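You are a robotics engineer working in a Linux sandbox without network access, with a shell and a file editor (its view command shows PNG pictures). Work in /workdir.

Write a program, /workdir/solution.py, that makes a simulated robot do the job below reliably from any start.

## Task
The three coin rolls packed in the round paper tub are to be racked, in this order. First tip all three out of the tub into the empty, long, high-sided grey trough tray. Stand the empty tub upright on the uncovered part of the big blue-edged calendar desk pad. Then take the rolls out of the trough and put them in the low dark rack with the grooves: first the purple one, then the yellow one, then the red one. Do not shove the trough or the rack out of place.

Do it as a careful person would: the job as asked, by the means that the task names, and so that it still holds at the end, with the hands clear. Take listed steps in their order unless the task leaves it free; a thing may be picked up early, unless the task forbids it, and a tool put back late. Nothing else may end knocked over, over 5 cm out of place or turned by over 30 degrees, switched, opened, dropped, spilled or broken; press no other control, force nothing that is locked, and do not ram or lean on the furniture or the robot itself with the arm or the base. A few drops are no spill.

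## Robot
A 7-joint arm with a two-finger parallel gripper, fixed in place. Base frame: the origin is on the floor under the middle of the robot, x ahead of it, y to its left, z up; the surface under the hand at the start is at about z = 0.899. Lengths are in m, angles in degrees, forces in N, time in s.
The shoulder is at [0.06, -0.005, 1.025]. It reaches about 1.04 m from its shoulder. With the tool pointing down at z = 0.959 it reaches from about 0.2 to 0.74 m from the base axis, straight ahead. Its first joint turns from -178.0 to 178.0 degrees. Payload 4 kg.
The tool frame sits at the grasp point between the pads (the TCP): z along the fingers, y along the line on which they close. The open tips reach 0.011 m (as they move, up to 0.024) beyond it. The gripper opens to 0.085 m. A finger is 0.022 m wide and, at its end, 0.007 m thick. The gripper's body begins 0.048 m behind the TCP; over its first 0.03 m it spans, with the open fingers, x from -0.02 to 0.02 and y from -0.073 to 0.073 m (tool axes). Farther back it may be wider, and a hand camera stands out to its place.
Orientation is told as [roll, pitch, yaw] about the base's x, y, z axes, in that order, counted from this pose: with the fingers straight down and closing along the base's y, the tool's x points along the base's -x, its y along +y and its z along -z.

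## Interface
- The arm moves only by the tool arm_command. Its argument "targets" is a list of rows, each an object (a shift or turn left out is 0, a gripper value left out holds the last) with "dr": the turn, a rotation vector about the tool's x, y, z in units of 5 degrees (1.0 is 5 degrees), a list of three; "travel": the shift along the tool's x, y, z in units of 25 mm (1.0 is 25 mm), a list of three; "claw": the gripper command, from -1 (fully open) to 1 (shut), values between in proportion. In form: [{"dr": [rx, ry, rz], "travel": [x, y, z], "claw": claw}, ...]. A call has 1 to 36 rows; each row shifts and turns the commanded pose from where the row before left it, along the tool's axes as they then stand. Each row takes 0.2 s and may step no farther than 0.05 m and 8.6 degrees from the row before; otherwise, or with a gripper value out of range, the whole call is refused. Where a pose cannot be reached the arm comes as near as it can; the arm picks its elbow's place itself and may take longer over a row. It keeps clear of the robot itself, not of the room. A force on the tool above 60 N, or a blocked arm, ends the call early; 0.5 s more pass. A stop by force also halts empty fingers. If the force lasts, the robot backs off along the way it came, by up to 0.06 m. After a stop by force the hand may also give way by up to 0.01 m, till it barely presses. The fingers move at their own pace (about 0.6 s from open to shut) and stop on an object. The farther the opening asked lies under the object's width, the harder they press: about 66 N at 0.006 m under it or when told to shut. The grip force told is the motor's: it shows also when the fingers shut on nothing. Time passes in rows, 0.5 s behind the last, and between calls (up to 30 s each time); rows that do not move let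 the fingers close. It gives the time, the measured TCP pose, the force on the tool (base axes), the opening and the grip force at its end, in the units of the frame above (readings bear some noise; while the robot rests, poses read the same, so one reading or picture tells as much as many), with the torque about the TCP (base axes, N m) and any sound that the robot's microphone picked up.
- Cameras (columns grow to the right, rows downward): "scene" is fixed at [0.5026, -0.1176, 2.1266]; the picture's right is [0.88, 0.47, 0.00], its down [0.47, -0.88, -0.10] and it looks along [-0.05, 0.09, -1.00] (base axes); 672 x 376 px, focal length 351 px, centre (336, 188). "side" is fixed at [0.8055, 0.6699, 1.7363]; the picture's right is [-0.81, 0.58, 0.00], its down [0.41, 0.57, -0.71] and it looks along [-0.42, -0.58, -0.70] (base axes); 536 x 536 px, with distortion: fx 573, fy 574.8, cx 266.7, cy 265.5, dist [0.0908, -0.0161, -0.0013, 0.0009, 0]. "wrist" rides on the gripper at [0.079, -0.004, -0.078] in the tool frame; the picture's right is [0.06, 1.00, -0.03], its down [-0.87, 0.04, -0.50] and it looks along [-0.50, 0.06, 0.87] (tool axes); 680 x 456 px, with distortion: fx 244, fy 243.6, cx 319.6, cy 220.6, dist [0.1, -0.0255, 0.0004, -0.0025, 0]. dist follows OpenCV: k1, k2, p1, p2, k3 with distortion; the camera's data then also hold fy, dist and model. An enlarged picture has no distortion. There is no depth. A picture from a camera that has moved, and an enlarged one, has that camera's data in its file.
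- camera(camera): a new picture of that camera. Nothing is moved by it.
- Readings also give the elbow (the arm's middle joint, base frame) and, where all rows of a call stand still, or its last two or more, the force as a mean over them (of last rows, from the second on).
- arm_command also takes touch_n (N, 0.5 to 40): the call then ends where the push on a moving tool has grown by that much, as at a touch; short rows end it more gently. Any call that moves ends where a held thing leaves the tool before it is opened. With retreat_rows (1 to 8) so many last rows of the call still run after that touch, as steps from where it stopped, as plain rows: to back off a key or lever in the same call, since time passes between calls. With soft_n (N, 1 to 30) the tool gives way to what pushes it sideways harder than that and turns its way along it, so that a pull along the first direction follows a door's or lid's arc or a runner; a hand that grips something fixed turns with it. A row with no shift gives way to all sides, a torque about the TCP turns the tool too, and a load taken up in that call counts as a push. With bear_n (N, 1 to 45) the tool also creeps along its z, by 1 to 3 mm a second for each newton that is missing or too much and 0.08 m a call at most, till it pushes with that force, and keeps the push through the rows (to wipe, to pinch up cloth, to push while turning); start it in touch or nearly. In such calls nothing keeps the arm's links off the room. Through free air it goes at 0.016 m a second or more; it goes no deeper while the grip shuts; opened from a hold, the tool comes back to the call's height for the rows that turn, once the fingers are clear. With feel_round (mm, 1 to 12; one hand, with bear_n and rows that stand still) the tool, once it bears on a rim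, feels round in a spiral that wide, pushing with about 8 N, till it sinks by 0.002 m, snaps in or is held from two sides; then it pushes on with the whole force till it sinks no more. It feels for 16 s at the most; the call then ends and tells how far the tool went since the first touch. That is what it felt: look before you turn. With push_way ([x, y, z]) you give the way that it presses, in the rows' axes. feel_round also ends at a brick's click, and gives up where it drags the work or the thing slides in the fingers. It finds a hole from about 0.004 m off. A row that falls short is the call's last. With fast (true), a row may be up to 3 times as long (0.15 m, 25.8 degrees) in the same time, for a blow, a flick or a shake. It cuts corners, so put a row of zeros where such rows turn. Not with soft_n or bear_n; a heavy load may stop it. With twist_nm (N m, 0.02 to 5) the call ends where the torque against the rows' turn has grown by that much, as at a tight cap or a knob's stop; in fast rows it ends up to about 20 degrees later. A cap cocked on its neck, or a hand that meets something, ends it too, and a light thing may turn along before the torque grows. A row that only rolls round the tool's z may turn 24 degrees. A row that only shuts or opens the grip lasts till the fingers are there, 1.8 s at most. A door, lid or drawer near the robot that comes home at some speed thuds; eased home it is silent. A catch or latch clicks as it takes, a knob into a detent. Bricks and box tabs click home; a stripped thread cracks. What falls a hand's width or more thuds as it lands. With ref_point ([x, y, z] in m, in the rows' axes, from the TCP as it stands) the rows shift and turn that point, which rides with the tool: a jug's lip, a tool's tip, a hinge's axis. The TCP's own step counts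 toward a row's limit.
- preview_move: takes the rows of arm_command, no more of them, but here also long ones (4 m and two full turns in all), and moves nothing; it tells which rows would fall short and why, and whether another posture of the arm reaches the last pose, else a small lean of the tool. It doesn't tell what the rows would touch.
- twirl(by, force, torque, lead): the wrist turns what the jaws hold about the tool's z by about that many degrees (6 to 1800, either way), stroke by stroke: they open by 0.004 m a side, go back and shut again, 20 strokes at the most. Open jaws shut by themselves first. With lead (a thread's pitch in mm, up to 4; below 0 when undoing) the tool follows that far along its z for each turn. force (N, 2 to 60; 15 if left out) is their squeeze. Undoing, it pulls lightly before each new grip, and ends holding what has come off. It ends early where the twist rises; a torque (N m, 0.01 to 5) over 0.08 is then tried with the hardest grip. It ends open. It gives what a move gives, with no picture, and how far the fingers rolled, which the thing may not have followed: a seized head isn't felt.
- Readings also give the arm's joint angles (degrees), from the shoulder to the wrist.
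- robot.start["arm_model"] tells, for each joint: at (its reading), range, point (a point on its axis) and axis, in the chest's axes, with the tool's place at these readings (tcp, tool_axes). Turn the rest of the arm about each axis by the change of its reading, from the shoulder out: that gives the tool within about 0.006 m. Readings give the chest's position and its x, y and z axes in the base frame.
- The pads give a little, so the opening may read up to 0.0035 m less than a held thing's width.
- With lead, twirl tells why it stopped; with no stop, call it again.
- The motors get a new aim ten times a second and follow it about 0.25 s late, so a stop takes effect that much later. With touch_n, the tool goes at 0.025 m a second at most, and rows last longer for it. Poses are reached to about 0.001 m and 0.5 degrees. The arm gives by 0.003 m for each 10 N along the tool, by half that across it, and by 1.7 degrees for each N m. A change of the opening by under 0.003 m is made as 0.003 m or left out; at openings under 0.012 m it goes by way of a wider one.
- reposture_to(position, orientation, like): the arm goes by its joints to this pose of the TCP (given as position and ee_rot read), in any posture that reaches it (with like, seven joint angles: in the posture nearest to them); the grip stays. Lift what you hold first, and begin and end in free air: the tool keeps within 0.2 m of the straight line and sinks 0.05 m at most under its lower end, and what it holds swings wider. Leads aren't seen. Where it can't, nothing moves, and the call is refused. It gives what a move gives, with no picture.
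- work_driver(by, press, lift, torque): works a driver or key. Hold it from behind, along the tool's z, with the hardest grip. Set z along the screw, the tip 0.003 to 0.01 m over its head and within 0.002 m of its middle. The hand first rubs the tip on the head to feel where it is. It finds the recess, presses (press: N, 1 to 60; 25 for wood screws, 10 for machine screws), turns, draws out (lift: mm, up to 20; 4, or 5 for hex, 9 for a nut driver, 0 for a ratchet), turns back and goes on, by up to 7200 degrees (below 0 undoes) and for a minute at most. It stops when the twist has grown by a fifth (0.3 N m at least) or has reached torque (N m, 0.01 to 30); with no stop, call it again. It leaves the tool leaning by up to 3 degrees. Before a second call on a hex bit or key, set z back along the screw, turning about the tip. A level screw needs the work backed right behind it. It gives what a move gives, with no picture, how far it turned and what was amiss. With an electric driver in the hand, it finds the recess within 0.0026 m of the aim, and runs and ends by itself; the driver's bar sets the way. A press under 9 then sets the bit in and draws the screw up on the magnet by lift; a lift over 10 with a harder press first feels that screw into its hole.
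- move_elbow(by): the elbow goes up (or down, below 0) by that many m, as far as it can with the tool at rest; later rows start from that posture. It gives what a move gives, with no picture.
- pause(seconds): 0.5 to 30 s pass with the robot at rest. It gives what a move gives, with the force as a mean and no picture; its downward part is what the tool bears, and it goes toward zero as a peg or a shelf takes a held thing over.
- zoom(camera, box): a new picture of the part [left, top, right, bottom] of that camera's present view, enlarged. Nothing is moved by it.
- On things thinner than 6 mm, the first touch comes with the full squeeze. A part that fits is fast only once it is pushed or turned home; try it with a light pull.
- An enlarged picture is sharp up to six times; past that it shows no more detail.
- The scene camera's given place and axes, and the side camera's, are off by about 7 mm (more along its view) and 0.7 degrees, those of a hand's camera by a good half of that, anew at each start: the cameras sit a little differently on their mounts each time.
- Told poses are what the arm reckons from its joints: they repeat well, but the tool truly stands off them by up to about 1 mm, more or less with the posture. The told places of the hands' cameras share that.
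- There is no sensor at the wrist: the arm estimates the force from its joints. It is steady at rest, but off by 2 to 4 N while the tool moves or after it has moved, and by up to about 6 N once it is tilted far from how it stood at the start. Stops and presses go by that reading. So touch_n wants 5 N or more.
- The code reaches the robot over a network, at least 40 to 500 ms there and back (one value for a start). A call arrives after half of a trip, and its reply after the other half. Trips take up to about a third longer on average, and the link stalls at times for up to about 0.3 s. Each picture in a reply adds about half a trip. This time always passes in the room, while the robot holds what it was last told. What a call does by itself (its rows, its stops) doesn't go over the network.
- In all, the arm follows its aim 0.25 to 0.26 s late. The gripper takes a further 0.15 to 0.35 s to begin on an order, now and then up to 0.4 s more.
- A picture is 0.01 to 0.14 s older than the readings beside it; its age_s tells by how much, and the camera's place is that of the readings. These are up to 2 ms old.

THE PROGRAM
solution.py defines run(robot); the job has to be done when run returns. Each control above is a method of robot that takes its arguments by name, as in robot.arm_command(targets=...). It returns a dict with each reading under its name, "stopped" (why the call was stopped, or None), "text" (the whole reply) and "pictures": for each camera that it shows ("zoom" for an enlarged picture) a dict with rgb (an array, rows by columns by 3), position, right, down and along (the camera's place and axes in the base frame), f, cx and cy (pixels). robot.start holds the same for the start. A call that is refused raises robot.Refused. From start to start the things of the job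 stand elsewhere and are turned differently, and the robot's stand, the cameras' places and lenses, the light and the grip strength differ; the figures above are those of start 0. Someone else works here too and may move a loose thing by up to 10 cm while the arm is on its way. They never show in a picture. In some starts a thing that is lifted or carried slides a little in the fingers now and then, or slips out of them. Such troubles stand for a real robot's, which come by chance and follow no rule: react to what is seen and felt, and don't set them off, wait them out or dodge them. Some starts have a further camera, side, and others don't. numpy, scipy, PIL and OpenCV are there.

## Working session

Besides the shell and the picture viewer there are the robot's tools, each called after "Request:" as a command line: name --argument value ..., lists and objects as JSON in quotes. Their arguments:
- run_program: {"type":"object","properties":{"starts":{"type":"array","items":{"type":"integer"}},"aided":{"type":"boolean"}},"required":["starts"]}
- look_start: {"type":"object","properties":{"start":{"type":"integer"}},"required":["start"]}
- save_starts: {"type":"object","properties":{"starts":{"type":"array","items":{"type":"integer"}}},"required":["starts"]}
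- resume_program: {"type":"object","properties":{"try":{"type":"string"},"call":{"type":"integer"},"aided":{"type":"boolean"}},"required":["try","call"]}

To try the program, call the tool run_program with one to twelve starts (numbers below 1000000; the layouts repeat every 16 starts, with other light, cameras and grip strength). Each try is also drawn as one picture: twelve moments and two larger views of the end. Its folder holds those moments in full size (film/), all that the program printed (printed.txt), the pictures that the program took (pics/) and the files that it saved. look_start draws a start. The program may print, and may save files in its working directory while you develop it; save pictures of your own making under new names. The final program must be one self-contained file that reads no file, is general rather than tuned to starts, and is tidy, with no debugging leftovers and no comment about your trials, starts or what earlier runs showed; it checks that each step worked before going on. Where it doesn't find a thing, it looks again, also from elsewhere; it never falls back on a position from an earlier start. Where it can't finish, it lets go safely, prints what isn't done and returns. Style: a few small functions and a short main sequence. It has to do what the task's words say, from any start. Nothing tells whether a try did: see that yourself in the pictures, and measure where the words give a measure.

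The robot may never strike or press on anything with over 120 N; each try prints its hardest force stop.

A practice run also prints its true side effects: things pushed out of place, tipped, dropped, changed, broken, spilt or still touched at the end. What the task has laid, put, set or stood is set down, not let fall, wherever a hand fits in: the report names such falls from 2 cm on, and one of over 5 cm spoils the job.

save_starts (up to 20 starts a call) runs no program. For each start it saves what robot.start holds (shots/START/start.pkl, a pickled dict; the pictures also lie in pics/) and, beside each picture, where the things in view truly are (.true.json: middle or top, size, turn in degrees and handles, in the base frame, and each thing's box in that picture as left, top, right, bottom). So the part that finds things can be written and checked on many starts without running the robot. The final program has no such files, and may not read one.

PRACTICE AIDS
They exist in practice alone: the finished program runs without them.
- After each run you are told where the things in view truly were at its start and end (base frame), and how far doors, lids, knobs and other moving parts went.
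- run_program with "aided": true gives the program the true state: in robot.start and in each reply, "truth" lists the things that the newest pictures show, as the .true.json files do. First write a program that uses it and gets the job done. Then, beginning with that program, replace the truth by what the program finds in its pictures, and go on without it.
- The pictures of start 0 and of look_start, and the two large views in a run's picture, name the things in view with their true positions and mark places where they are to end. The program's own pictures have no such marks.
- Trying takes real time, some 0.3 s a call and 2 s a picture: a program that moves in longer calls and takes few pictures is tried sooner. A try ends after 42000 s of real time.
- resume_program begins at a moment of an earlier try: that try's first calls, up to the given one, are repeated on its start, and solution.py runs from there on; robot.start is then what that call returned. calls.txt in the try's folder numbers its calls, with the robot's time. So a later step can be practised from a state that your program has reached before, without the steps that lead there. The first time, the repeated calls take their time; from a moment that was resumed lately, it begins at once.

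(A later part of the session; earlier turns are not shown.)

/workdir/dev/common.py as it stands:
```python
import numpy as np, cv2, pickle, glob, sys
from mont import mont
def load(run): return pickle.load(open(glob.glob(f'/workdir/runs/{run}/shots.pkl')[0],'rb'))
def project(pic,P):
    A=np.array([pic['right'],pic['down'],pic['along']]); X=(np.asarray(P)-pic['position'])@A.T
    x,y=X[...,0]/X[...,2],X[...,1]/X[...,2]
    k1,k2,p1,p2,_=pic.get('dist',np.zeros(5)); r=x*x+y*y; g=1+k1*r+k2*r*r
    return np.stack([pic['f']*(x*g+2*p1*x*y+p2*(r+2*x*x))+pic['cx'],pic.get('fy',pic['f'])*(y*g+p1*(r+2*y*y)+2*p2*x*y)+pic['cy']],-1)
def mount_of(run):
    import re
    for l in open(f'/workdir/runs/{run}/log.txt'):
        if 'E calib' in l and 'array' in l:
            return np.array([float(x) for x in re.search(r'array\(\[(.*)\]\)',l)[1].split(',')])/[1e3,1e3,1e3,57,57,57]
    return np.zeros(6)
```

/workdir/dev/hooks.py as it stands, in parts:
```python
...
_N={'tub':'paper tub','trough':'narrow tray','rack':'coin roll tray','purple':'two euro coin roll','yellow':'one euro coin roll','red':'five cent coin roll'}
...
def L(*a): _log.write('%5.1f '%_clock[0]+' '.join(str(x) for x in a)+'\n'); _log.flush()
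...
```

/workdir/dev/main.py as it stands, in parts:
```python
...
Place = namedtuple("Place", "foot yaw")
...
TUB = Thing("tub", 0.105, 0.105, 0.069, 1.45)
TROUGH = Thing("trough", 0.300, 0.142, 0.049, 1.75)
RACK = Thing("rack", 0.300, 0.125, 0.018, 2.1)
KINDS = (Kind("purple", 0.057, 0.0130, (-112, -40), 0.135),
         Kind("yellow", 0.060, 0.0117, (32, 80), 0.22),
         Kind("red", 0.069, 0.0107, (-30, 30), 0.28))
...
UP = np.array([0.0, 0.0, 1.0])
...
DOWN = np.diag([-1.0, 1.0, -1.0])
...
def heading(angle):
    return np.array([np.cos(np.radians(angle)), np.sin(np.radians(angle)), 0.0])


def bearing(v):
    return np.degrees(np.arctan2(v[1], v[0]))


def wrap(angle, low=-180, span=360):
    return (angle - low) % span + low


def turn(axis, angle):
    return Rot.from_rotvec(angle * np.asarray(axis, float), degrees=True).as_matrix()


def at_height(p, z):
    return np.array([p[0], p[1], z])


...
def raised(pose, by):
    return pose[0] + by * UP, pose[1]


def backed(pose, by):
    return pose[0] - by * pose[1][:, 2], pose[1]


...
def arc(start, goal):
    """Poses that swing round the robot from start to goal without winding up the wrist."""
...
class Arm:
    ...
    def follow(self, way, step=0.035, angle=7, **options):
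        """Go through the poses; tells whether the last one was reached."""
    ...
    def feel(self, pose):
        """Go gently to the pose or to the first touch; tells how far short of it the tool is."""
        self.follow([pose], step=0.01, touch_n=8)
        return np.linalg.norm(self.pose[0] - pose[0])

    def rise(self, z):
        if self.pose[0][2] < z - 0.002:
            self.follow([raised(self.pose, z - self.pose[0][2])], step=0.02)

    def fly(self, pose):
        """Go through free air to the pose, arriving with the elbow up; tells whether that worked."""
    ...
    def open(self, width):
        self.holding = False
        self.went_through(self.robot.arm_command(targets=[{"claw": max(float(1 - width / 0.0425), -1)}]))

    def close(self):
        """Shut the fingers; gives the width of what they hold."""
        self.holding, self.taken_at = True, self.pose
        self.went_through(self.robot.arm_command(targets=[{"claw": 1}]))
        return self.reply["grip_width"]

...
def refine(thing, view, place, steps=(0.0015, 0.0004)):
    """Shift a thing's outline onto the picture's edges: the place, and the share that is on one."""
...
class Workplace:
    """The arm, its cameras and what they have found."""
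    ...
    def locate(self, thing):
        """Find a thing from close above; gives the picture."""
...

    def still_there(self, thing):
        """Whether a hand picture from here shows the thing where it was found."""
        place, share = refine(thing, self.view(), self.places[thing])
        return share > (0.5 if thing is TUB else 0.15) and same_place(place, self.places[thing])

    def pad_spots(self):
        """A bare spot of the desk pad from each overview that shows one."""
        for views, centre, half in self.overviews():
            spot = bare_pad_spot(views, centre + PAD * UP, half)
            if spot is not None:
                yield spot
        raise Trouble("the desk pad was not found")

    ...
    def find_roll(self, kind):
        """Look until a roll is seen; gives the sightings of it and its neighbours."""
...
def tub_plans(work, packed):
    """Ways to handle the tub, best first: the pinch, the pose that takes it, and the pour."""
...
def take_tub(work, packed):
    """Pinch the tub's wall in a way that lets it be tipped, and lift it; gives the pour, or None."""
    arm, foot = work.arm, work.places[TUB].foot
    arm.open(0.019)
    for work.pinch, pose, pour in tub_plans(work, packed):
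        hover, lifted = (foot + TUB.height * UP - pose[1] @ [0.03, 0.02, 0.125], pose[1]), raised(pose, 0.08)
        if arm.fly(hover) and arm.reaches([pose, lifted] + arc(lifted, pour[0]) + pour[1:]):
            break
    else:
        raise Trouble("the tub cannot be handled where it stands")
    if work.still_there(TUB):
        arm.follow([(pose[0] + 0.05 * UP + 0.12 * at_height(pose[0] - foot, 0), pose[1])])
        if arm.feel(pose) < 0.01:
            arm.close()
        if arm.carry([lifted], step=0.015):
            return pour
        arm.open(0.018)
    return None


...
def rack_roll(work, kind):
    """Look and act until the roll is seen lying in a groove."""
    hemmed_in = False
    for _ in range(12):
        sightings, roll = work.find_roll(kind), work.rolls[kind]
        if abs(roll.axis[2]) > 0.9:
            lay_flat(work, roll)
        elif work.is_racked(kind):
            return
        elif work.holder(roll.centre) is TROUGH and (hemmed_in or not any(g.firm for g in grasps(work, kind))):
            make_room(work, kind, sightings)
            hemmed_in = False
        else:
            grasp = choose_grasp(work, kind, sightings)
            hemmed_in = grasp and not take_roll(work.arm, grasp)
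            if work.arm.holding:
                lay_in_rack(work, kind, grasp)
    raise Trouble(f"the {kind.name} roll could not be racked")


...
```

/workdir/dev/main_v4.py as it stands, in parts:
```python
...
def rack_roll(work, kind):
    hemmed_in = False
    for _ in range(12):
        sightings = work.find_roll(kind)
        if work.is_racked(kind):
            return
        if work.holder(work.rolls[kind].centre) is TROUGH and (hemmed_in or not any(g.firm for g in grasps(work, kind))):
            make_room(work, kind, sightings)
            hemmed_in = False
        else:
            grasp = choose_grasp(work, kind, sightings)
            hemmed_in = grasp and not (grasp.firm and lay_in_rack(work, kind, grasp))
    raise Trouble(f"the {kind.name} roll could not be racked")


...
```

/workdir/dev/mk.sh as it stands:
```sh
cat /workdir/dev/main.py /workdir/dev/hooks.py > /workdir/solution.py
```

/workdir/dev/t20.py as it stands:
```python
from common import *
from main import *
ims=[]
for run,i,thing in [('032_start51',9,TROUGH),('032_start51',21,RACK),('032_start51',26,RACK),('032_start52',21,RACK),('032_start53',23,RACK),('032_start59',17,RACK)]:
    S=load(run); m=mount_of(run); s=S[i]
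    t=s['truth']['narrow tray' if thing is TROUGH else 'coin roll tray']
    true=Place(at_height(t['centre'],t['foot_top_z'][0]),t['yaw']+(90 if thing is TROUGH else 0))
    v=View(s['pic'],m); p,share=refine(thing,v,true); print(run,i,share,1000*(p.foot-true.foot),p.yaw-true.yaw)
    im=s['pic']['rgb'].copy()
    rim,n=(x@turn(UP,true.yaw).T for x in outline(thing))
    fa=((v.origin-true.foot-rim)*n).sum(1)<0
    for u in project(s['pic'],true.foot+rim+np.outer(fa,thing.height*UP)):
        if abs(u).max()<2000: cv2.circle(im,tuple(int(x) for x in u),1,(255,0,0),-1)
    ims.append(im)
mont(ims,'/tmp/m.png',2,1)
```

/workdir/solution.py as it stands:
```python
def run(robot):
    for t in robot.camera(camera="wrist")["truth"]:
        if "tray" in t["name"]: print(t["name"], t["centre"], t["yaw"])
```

```bash
cd /workdir/dev; python - <<'E'
s=open('main.py').read()
old=s[s.index('    def still_there'):s.index('    def pad_spots')]
new='''    def still_there(self, thing):
        """Whether a hand picture from here shows the thing's edges where it was found."""
        view = self.view()
        here, nearby = (refine(thing, view, self.places[thing], steps)[1] for steps in ([0.0007], [0.0015, 0.0004]))
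        return here > max(0.9 * nearby, 0.5 if thing is TUB else 0.25)

'''
s=s.replace(old,new)
open('main.py','w').write(s)
E
cat p8.py; grep -E "E grasps purple" ../runs/032_start5[02]/log.txt | cut -c1-300| head -8; grep -n -E "picture|E search" ../runs/032_start52/log.txt | sed -n 12,36p | cut -c1-80; sed -n 40,48p ../runs/032_start52/calls.txt; grep calib ../runs/032_start52/log.txt
```

```text
def _run(robot):
    robot.start=dict(robot.start); robot.start['pictures']={c:robot.camera(camera=c)['pictures'][c] for c in ('scene','wrist')}
    work=Workplace(robot); work.mount=np.array(MOUNT)/[1e3,1e3,1e3,57,57,57]
    z=work.counter=_T['narrow tray']['foot_top_z'][0]
    work.places[TROUGH]=Place(at_height(_T['narrow tray']['centre'],z),_T['narrow tray']['yaw']+90)
    work.locate(RACK)
    for kind in KINDS: rack_roll(work,kind)
../runs/032_start50/log.txt:113.9 E grasps purple 364 ('end', 'open 14', 'held', array([ 0. ,  0. , 13.8]), 'lean 0', 'wrist -87') in trough [('p', [128, 0, 17], 90), ('y', [-15, 1, 16], 91), ('r', [-118, -3, 15], 93)]
../runs/032_start50/log.txt:113.9 E grasps purple 364 ('end', 'open 14', 'held', array([ 0. ,  0. , 13.8]), 'lean 0', 'wrist -87') in trough [('p', [128, 0, 17], 90), ('y', [-15, 1, 16], 91), ('r', [-118, -3, 15], 93)]
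../runs/032_start50/log.txt:124.1 E grasps purple 364 ('end', 'open 14', 'held', array([ 0. ,  0. , 13.8]), 'lean 0', 'wrist -87') in trough [('p', [128, 0, 17], 90), ('y', [-14, 1, 16], 91), ('r', [-118, -3, 15], 93)]
../runs/032_start52/log.txt:100.3 E grasps purple 406 ('end', 'open 14', 'held', array([ 0. ,  0. , 13.8]), 'lean 0', 'wrist -75') in trough [('p', [-73, 12, 17], 82), ('y', [-104, 16, 16], 82), ('r', [-135, 13, 15], 88)]
../runs/032_start52/log.txt:100.3 E grasps purple 406 ('end', 'open 14', 'held', array([ 0. ,  0. , 13.8]), 'lean 0', 'wrist -75') in trough [('p', [-73, 12, 17], 82), ('y', [-104, 16, 16], 82), ('r', [-135, 13, 15], 88)]
../runs/032_start52/log.txt:108.5 E grasps purple 402 ('end', 'open 14', 'held', array([ 0. ,  0. , 13.8]), 'lean 0', 'wrist -76') in trough [('p', [-73, 12, 17], 82), ('y', [-103, 17, 16], 80), ('r', [-135, 14, 15], 87)]
20: 33.5   #12 picture 6 scene
21: 33.5 E search tub 1.60 err [12. -3.] 
22: 33.5 E search tub 1.58 err [12.  0.] 
24: 41.2   #14 picture 7 wrist
25: 41.2 E search tub 1.08 err [-1.5  1.5] 
30: 45.4   #18 picture 8 wrist
40: 57.5   #24 picture 9 wrist
48: 72.2   #28 picture 10 wrist
50: 72.2   #29 picture 11 scene
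63: 85.0   #38 picture 12 wrist
64: 85.0 E search tub 1.16 err [ 1.7 -0.3] 
67: 85.0   #39 picture 13 scene
68: 85.0 E search rack 1.79 err [13.  7.] 2.0
69: 85.0 E search rack 1.79 err [13.  7.] 2.0
72: 95.3   #43 picture 14 wrist
73: 95.3 E search rack 1.86 err [1. 1.] 2.0
76:100.3   #45 picture 15 wrist
77:100.3 E search trough 1.69 err [0.8 0.8] 0.0
86:108.5   #48 picture 16 wrist
98:121.2   #57 picture 17 wrist
105:133.5   #64 picture 18 wrist
106:133.5 E search rack 1.85 err [ 1.4 -0.1] 2.0
110:138.6   #66 picture 19 wrist
111:138.6 E search trough 1.69 err [1.6 0.1] 0.0
119:146.5   #69 picture 20 wrist
40 95.3 s arm_command
41 95.5 s camera
42 100.3 s reposture_to
43 100.4 s camera
44 103.1 s arm_command
45 108.5 s reposture_to
46 108.7 s camera
47 110.0 s arm_command
48 110.8 s arm_command
 22.2 E calib (np.float64(0.2), array([ 1.1,  6.7,  0.4, -0.1,  0.4, -0.1]))
```

```bash
cd /workdir/dev; cat > p9.py <<'E'

def _run(robot):
    robot.start=dict(robot.start); robot.start['pictures']={c:robot.camera(camera=c)['pictures'][c] for c in ('scene','wrist')}
    work=Workplace(robot); work.mount=np.array(MOUNT)/[1e3,1e3,1e3,57,57,57]
    z=work.counter=_T['narrow tray']['foot_top_z'][0]
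    work.places[TROUGH]=Place(at_height(_T['narrow tray']['centre'],z),_T['narrow tray']['yaw']+90)
    arm=work.arm; t=_T[_N['yellow']]; c=np.array(t['centre']); ax=heading(wrap(t['yaw'],-90,180))
    y=np.cross(UP,ax); R=turn(y,35)@turn(UP,bearing(ax))@DOWN
    p=c+0.012*ax-0.015*R[:,2]
    L('z',R[:,2]*10)
    arm.open(.04); arm.fly(backed((p,R),.09)); arm.feel((p,R)); arm.close()
    arm.follow([(p+.08*UP,R)])
    way=[(c+.08*UP+turn(y,-a)@(p-c),turn(y,-a)@R) for a in (30,60,90)]
    arm.follow(way); arm.feel(raised(way[-1],-.067)); arm.open(.04); arm.follow([backed(arm.pose,.05)]); arm.rise(z+.15)
    work.locate(RACK)
    for kind in KINDS: rack_roll(work,kind)
E
M=$(grep calib ../runs/032_start50/log.txt | sed 's/.*array(\(.*\)))/\1/'); (cat main.py hooks.py p9.py; echo "MOUNT=$M") > ../solution.py; grep -n " 11[34]\.. s" ../runs/032_start50/calls.txt
```

```text
43:43 113.9 s reposture_to
44:44 114.3 s camera
```

Request:
resume_program --try "032_start50" --call 44 --aided true

```text
start 50: the program ran to its end; ended at 338 s after 115 calls; force stops 0; side effects: none; picture: runs/034_start50/film.png
truly, at the start (base frame, m): paper tub middle [0.537, 0.134, 0.925], turned -85.0 degrees; narrow tray middle [0.483, -0.114, 0.914], turned 5.0 degrees; desk pad top [0.545, 0.324, 0.893], turned -89.0 degrees; two euro coin roll middle [0.551, 0.135, 0.907], turned 95.0 degrees; coin roll tray middle [0.496, -0.624, 0.899], turned 108.0 degrees; one euro coin roll middle [0.524, 0.132, 0.906], turned 95.0 degrees; five cent coin roll middle [0.535, 0.133, 0.925], turned -85.0 degrees
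truly, at the end (base frame, m): paper tub middle [0.543, 0.33, 0.928], turned -134.0 degrees; narrow tray middle [0.482, -0.107, 0.914], turned 5.0 degrees; desk pad top [0.545, 0.324, 0.893], turned -89.0 degrees; two euro coin roll middle [0.479, -0.573, 0.907], turned 18.0 degrees; coin roll tray middle [0.496, -0.624, 0.899], turned 108.0 degrees; one euro coin roll middle [0.492, -0.606, 0.906], turned 18.0 degrees; five cent coin roll middle [0.469, -0.542, 0.905], turned -162.0 degrees; receipt pad middle [0.667, -0.597, 0.893], turned -71.0 degrees; bell button middle [0.67, -0.75, 0.95], slid to -0.0 (shut 0.0, open 0.005); desk bell middle [0.67, -0.75, 0.915], turned -89.0 degrees; ink pad middle [0.799, -0.759, 0.898], turned -89.0 degrees; rubber stamp middle [0.814, -0.644, 0.929], turned -81.0 degrees; ten euro banknote middle [0.686, -0.334, 0.895], its own corners [[0.624, -0.37, 0.894], [0.75, -0.365, 0.894], [0.748, -0.298, 0.894], [0.621, -0.303, 0.894]], 100% lying open; plus key middle [0.653, -0.267, 0.909], slid to -0.0 (shut 0.0, open 0.002)
truly, parts that move: pay out key slides from 0 (shut) to 2 (open) mm: -0 at the start, -0 to -0 on the way, -0 at the end; plus five key slides from 0 (shut) to 2 (open) mm: -0 at the start, -0 to -0 on the way, -0 at the end; ok key slides from 0 (shut) to 2 (open) mm: -0 at the start, -0 to -0 on the way, -0 at the end; plus ten key slides from 0 (shut) to 2 (open) mm: -0 at the start, -0 to -0 on the way, -0 at the end; zero key slides from 0 (shut) to 2 (open) mm: -0 at the start, -0 to -0 on the way, -0 at the end; comma key slides from 0 (shut) to 2 (open) mm: -0 at the start, -0 to -0 on the way, -0 at the end; equals key slides from 0 (shut) to 2 (open) mm: -0 at the start, -0 to -0 on the way,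 -0 at the end; one key slides from 0 (shut) to 2 (open) mm: -0 at the start, -0 to -0 on the way, -0 at the end
```

```bash
cd /workdir; python dev/sm.py 034; grep -E " z |E roll yellow" runs/034*/log.txt | cut -c1-150
```

```text
== 034_start50
123.3     moved trough [0.482, -0.114, 0.914] -> [0.481, -0.11, 0.914] yaw 5.0 tilt 0
156.3 E roll yellow 1 0.74 err [-1.1  1.  17.5] 21.2 pitch 75
156.3 E grasps purple 398 (end, open 14, held, ([ 0. , 0. , 13.8]), lean 0, wrist -87) in trough [(p, [125, 2, 17], 90), (y, [-18, 0, 52], 21), (r, [-121, -4, 15], 94)]
166.3 E roll yellow 2 0.38 err [  7.4 -17.9 -18.3] 20.8 pitch 0
205.8 E roll yellow 1 0.74 err [  0.1  -4.9 -15.7] 4.8 pitch 78
226.5 NUDGED flat yellow
305.4 NUDGED? not still there: rack
315.1     moved red [0.468, -0.535, 0.988] -> [0.426, -0.626, 1.016] yaw -73.0 tilt 143
336.8 real 216 grip 47 tilts refused 11 previews 11 {'rack': (1.3, 1.0), 'trough': (1.3, 0.97), 'roll1': (17.5, 0.74), 'roll2': (18.3, 0.38)}
110.6 z [-5.7 -0.7 -8.2]
156.3 E roll yellow 1 0.74 err [-1.1  1.  17.5] 21.2 pitch 75
166.3 E roll yellow 2 0.38 err [  7.4 -17.9 -18.3] 20.8 pitch 0
205.8 E roll yellow 1 0.74 err [  0.1  -4.9 -15.7] 4.8 pitch 78
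236.7 E roll yellow 1 1.00 err [ 0.4  0.5 -0.3] -0.5 pitch 0
242.8 E roll yellow 2 1.00 err [ 0.3  0.5 -0.3] -0.3 pitch 0
276.3 E roll yellow 1 0.97 err [-0.4 -0.5 -0.3] -0.0 pitch 0
315.1 E roll yellow 1 1.00 err [-0.4 -0.9 -0.3] -0.2 pitch 0
336.8 E roll yellow 1 0.97 err [-0.2 -0.8 -0.3] -0.1 pitch 0
```

```bash
cd /workdir; awk '$1>205 && $1<237 || $1>296' runs/034*/log.txt | sed 's/ q \[[^]]*\]//' | cut -c1-190
```

```text
205.8   #46 repost 0 [0.4159, -0.1181, 1.062] w 0.0684 g 0 F [1.8, 0.1, -0.4] 
205.8   #47 picture 8 wrist
205.8 E search trough 1.54 err [-0.1  1.3] 1.0
205.8 E refine trough 0.97 err [-0.1  1.3] 0.1
205.8 E roll yellow 1 0.74 err [  0.1  -4.9 -15.7] 4.8 pitch 78
205.8 E roll red 1 1.00 err [-0.8 -0.5 -0.3] 0.8 pitch 0
212.7   #48 repost 0 [0.484, -0.1334, 1.0194] w 0.0684 g 0 F [-0.1, 0.1, 0.2] 
214.3   #49 arm_co 1 [0.4842, -0.1331, 1.0193] w 0.0431 g 0 F [-0.1, 0.2, 0.1] 
215.4   #50 arm_co 1 [0.4842, -0.133, 1.009] w 0.0431 g 0 F [-0.1, -1.0, -0.6] 
218.7   #51 arm_co 6 [0.484, -0.1323, 0.9493] w 0.0431 g 0 F [0.5, -1.0, -0.8] 
219.8   #52 arm_co 1 [0.484, -0.1323, 0.9496] w 0.0431 g 0 F [0.3, -0.9, -0.8] 
221.2   #53 arm_co 1 [0.4841, -0.1323, 0.9496] w 0.024 g 46 F [0.6, -1.1, -0.6] 
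224.6   #54 arm_co 12 [0.478, -0.0805, 0.9439] w 0.024 g 46 F [-0.4, -5.4, 12.1] 
226.5   #55 arm_co 1 [0.4781, -0.0801, 0.9439] w 0.0328 g 0 F [0.1, -1.8, -0.4] 
226.5 NUDGED flat yellow
228.1   #56 arm_co 4 [0.4774, -0.0788, 1.0003] w 0.0328 g 0 F [0.6, -2.9, -1.0] 
236.7   #57 repost 0 [0.4157, -0.1187, 1.0622] w 0.0332 g 0 F [-0.3, 0.5, -0.6] 
236.7   #58 picture 9 wrist
236.7 E search trough 1.52 err [ 1.9 -1.7] 1.0
236.7 E refine trough 0.99 err [-0.3  1.3] -0.2
236.7 E roll yellow 1 1.00 err [ 0.4  0.5 -0.3] -0.5 pitch 0
236.7 E roll red 1 1.00 err [-0.3 -0.7 -0.3] 0.9 pitch 0
236.7 E grasps yellow 656 ('end', 'open 14', 'held', array([ 0. ,  0. , 13.1]), 'lean 0', 'wrist 19') in trough [('p', [-466, 42, 17], 103), ('y', [28, 4, 16], 4), ('r', [-122, -4, 15], 94)]
236.7 E grasps yellow 656 ('end', 'open 14', 'held', array([ 0. ,  0. , 13.1]), 'lean 0', 'wrist 19') in trough [('p', [-466, 42, 17], 103), ('y', [28, 4, 16], 4), ('r', [-122, -4, 15], 94)]
296.8   #89 arm_co 7 [0.4954, -0.2229, 0.9151] w 0.0836 g 0 F [0.6, -0.1, 0.4] 
297.9   #90 arm_co 1 [0.4955, -0.223, 0.9155] w 0.0836 g 0 F [0.5, -0.2, 0.5] 
299.8   #91 arm_co 1 [0.4952, -0.2228, 0.9157] w 0.0689 g 46 F [-0.5, 0.2, 2.4] 
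301.8   #92 arm_co 5 [0.4949, -0.2227, 0.9816] w 0.0689 g 46 F [0.8, -0.5, -1.8] 
305.4   #94 arm_co 11 [0.4656, -0.5311, 0.9811] w 0.0689 g 46 F [0.6, 0.2, -1.6] 
305.4   #95 picture 15 wrist
305.4 NUDGED? not still there: rack
307.2   #96 arm_co 1 [0.4666, -0.5315, 0.9986] w 0.0689 g 46 F [0.5, 1.0, -1.2] 
307.2   #97 refused reposture_to it found no way there; nothing moved
307.2   #98 preview  row 1, 2, 3 (row 1: joint 4 at its end (1 is at the shoulder); short by 0.02 m and 15.0 degrees; no clear postur
307.2   #99 refused reposture_to it found no way there; nothing moved
307.2   #100 preview  row 1, 2, 3 (row 1: joint 4 at its end (1 is at the shoulder); short by 0.03 m and 22.0 degrees; no clear postur
315.1     moved red [0.468, -0.535, 0.988] -> [0.426, -0.626, 1.016] yaw -73.0 tilt 143
315.1   #101 repost 0 [0.4196, -0.6266, 1.0252] w 0.0689 g 47 F [0.5, 0.3, -1.1] 
315.1   #102 picture 16 wrist
315.1 E search rack 1.72 err [-0.5  1.3] 0.0
315.1 E refine rack 1.00 err [-0.5  0.9] 0.0
315.1 E roll purple 1 0.97 err [-0.2 -0.   0. ] -0.0 pitch 0
315.1 E roll yellow 1 1.00 err [-0.4 -0.9 -0.3] -0.2 pitch 0
320.8   #104 arm_co 15 [0.4666, -0.5315, 0.9809] w 0.0689 g 46 F [0.0, -0.4, -1.4] 
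322.0   #105 arm_co 2 [0.4653, -0.5314, 0.9457] w 0.0689 g 46 F [1.0, -0.1, -1.2] 
324.3   #106 arm_co 4 [0.4658, -0.5314, 0.9155] w 0.0689 g 47 F [-0.9, 0.3, 5.0] 
326.2   #107 arm_co 1 [0.4659, -0.5315, 0.9156] w 0.0801 g 0 F [0.2, -0.3, 0.5] 
327.4   #108 arm_co 1 [0.4661, -0.5318, 0.9314] w 0.0801 g 0 F [0.2, 0.2, -0.1] 
329.0   #109 arm_co 4 [0.4652, -0.5316, 0.9998] w 0.0801 g 0 F [0.3, 0.2, -0.8] 
329.0   #110 refused reposture_to it found no way there; nothing moved
329.0   #111 preview  row 1, 2, 3 (row 1: joint 4 at its end (1 is at the shoulder); short by 0.02 m and 15.0 degrees; no clear postur
329.0   #112 refused reposture_to it found no way there; nothing moved
329.0   #113 preview  row 1, 2, 3 (row 1: joint 4 at its end (1 is at the shoulder); short by 0.03 m and 22.0 degrees; no clear postur
336.8   #114 repost 0 [0.42, -0.6261, 1.0249] w 0.0801 g 0 F [-0.6, -0.1, -0.2] 
336.8   #115 picture 17 wrist
336.8 E search rack 1.72 err [-0.5  0.9] 0.0
336.8 E refine rack 1.00 err [-0.5  0.9] 0.2
336.8 E roll purple 1 0.97 err [ 0.1 -0.1  0. ] -0.1 pitch 0
336.8 E roll yellow 1 0.97 err [-0.2 -0.8 -0.3] -0.1 pitch 0
336.8 E roll red 1 1.00 err [ 0.3  0.  -0.3] -0.4 pitch 0
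336.8 END tub [0.543, 0.33, 0.928] -134.0 0
336.8 END trough [0.482, -0.107, 0.914] 5.0 0
336.8 END rack [0.496, -0.624, 0.899] 108.0 0
336.8 END purple [0.479, -0.573, 0.907] 18.0 161
336.8 END yellow [0.492, -0.606, 0.906] 18.0 54
336.8 END red [0.469, -0.542, 0.905] -162.0 90
336.8 real 216
```

```bash
cd /workdir/dev; sed -i "s/^for run,i,thing in .*/for run,i,thing in [('034_start50',15,RACK),('034_start50',16,RACK)]:/" t20.py; python t20.py
```

```text
034_start50 15 0.49264705882352944 [  0.  -10.9   0. ] -0.8708958485988489
034_start50 16 1.0 [-1.1 -3.4  0. ] -0.6875493541569853
```

View /tmp/m.png

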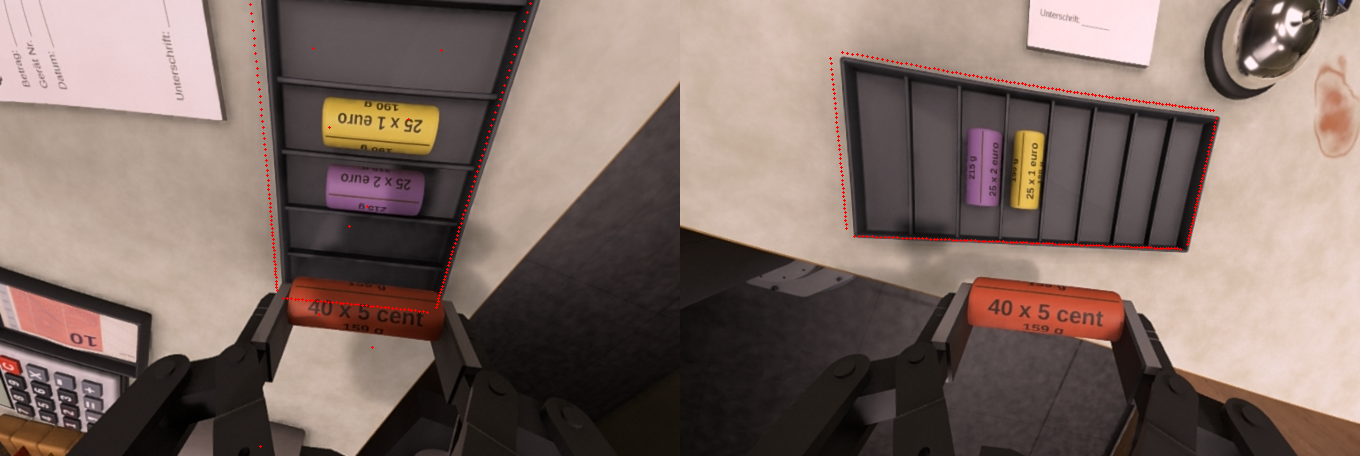

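```bash
cd /workdir/dev; python - <<'E'
s=open('main.py').read()
def rep(a,b):
    global s
    assert s.count(a)==1,a
    s=s.replace(a,b)
old=s[s.index('    def still_there'):s.index('    def pad_spots')]
rep(old,'''    def still_there(self, thing):
        """Whether a hand picture from here shows the thing's edges where it was found."""
        view, place = self.view(), self.places[thing]
        least = 0.5 if thing is TUB else 0.25
        if thing is TROUGH:  # mostly hidden by the held tub, so no place nearby may fit better
            least = max(least, 0.9 * refine(thing, view, place)[1])
        return refine(thing, view, place, steps=[0.0007])[1] > least

''')
rep('''        sightings, roll = work.find_roll(kind), work.rolls[kind]
''','''        sightings = work.find_roll(kind)
        roll = work.rolls[kind]
''')
rep('''    for work.pinch, pose, pour in tub_plans(work, packed):''','''    for pinch, pose, pour in tub_plans(work, packed):''')
rep('''arc(lifted, pour[0]) + pour[1:]):
            break''','''arc(lifted, pour[0]) + pour[1:]):
            work.pinch = pinch
            break''')
open('main.py','w').write(s)
E
sh mk.sh
```

```text
(no output)
```

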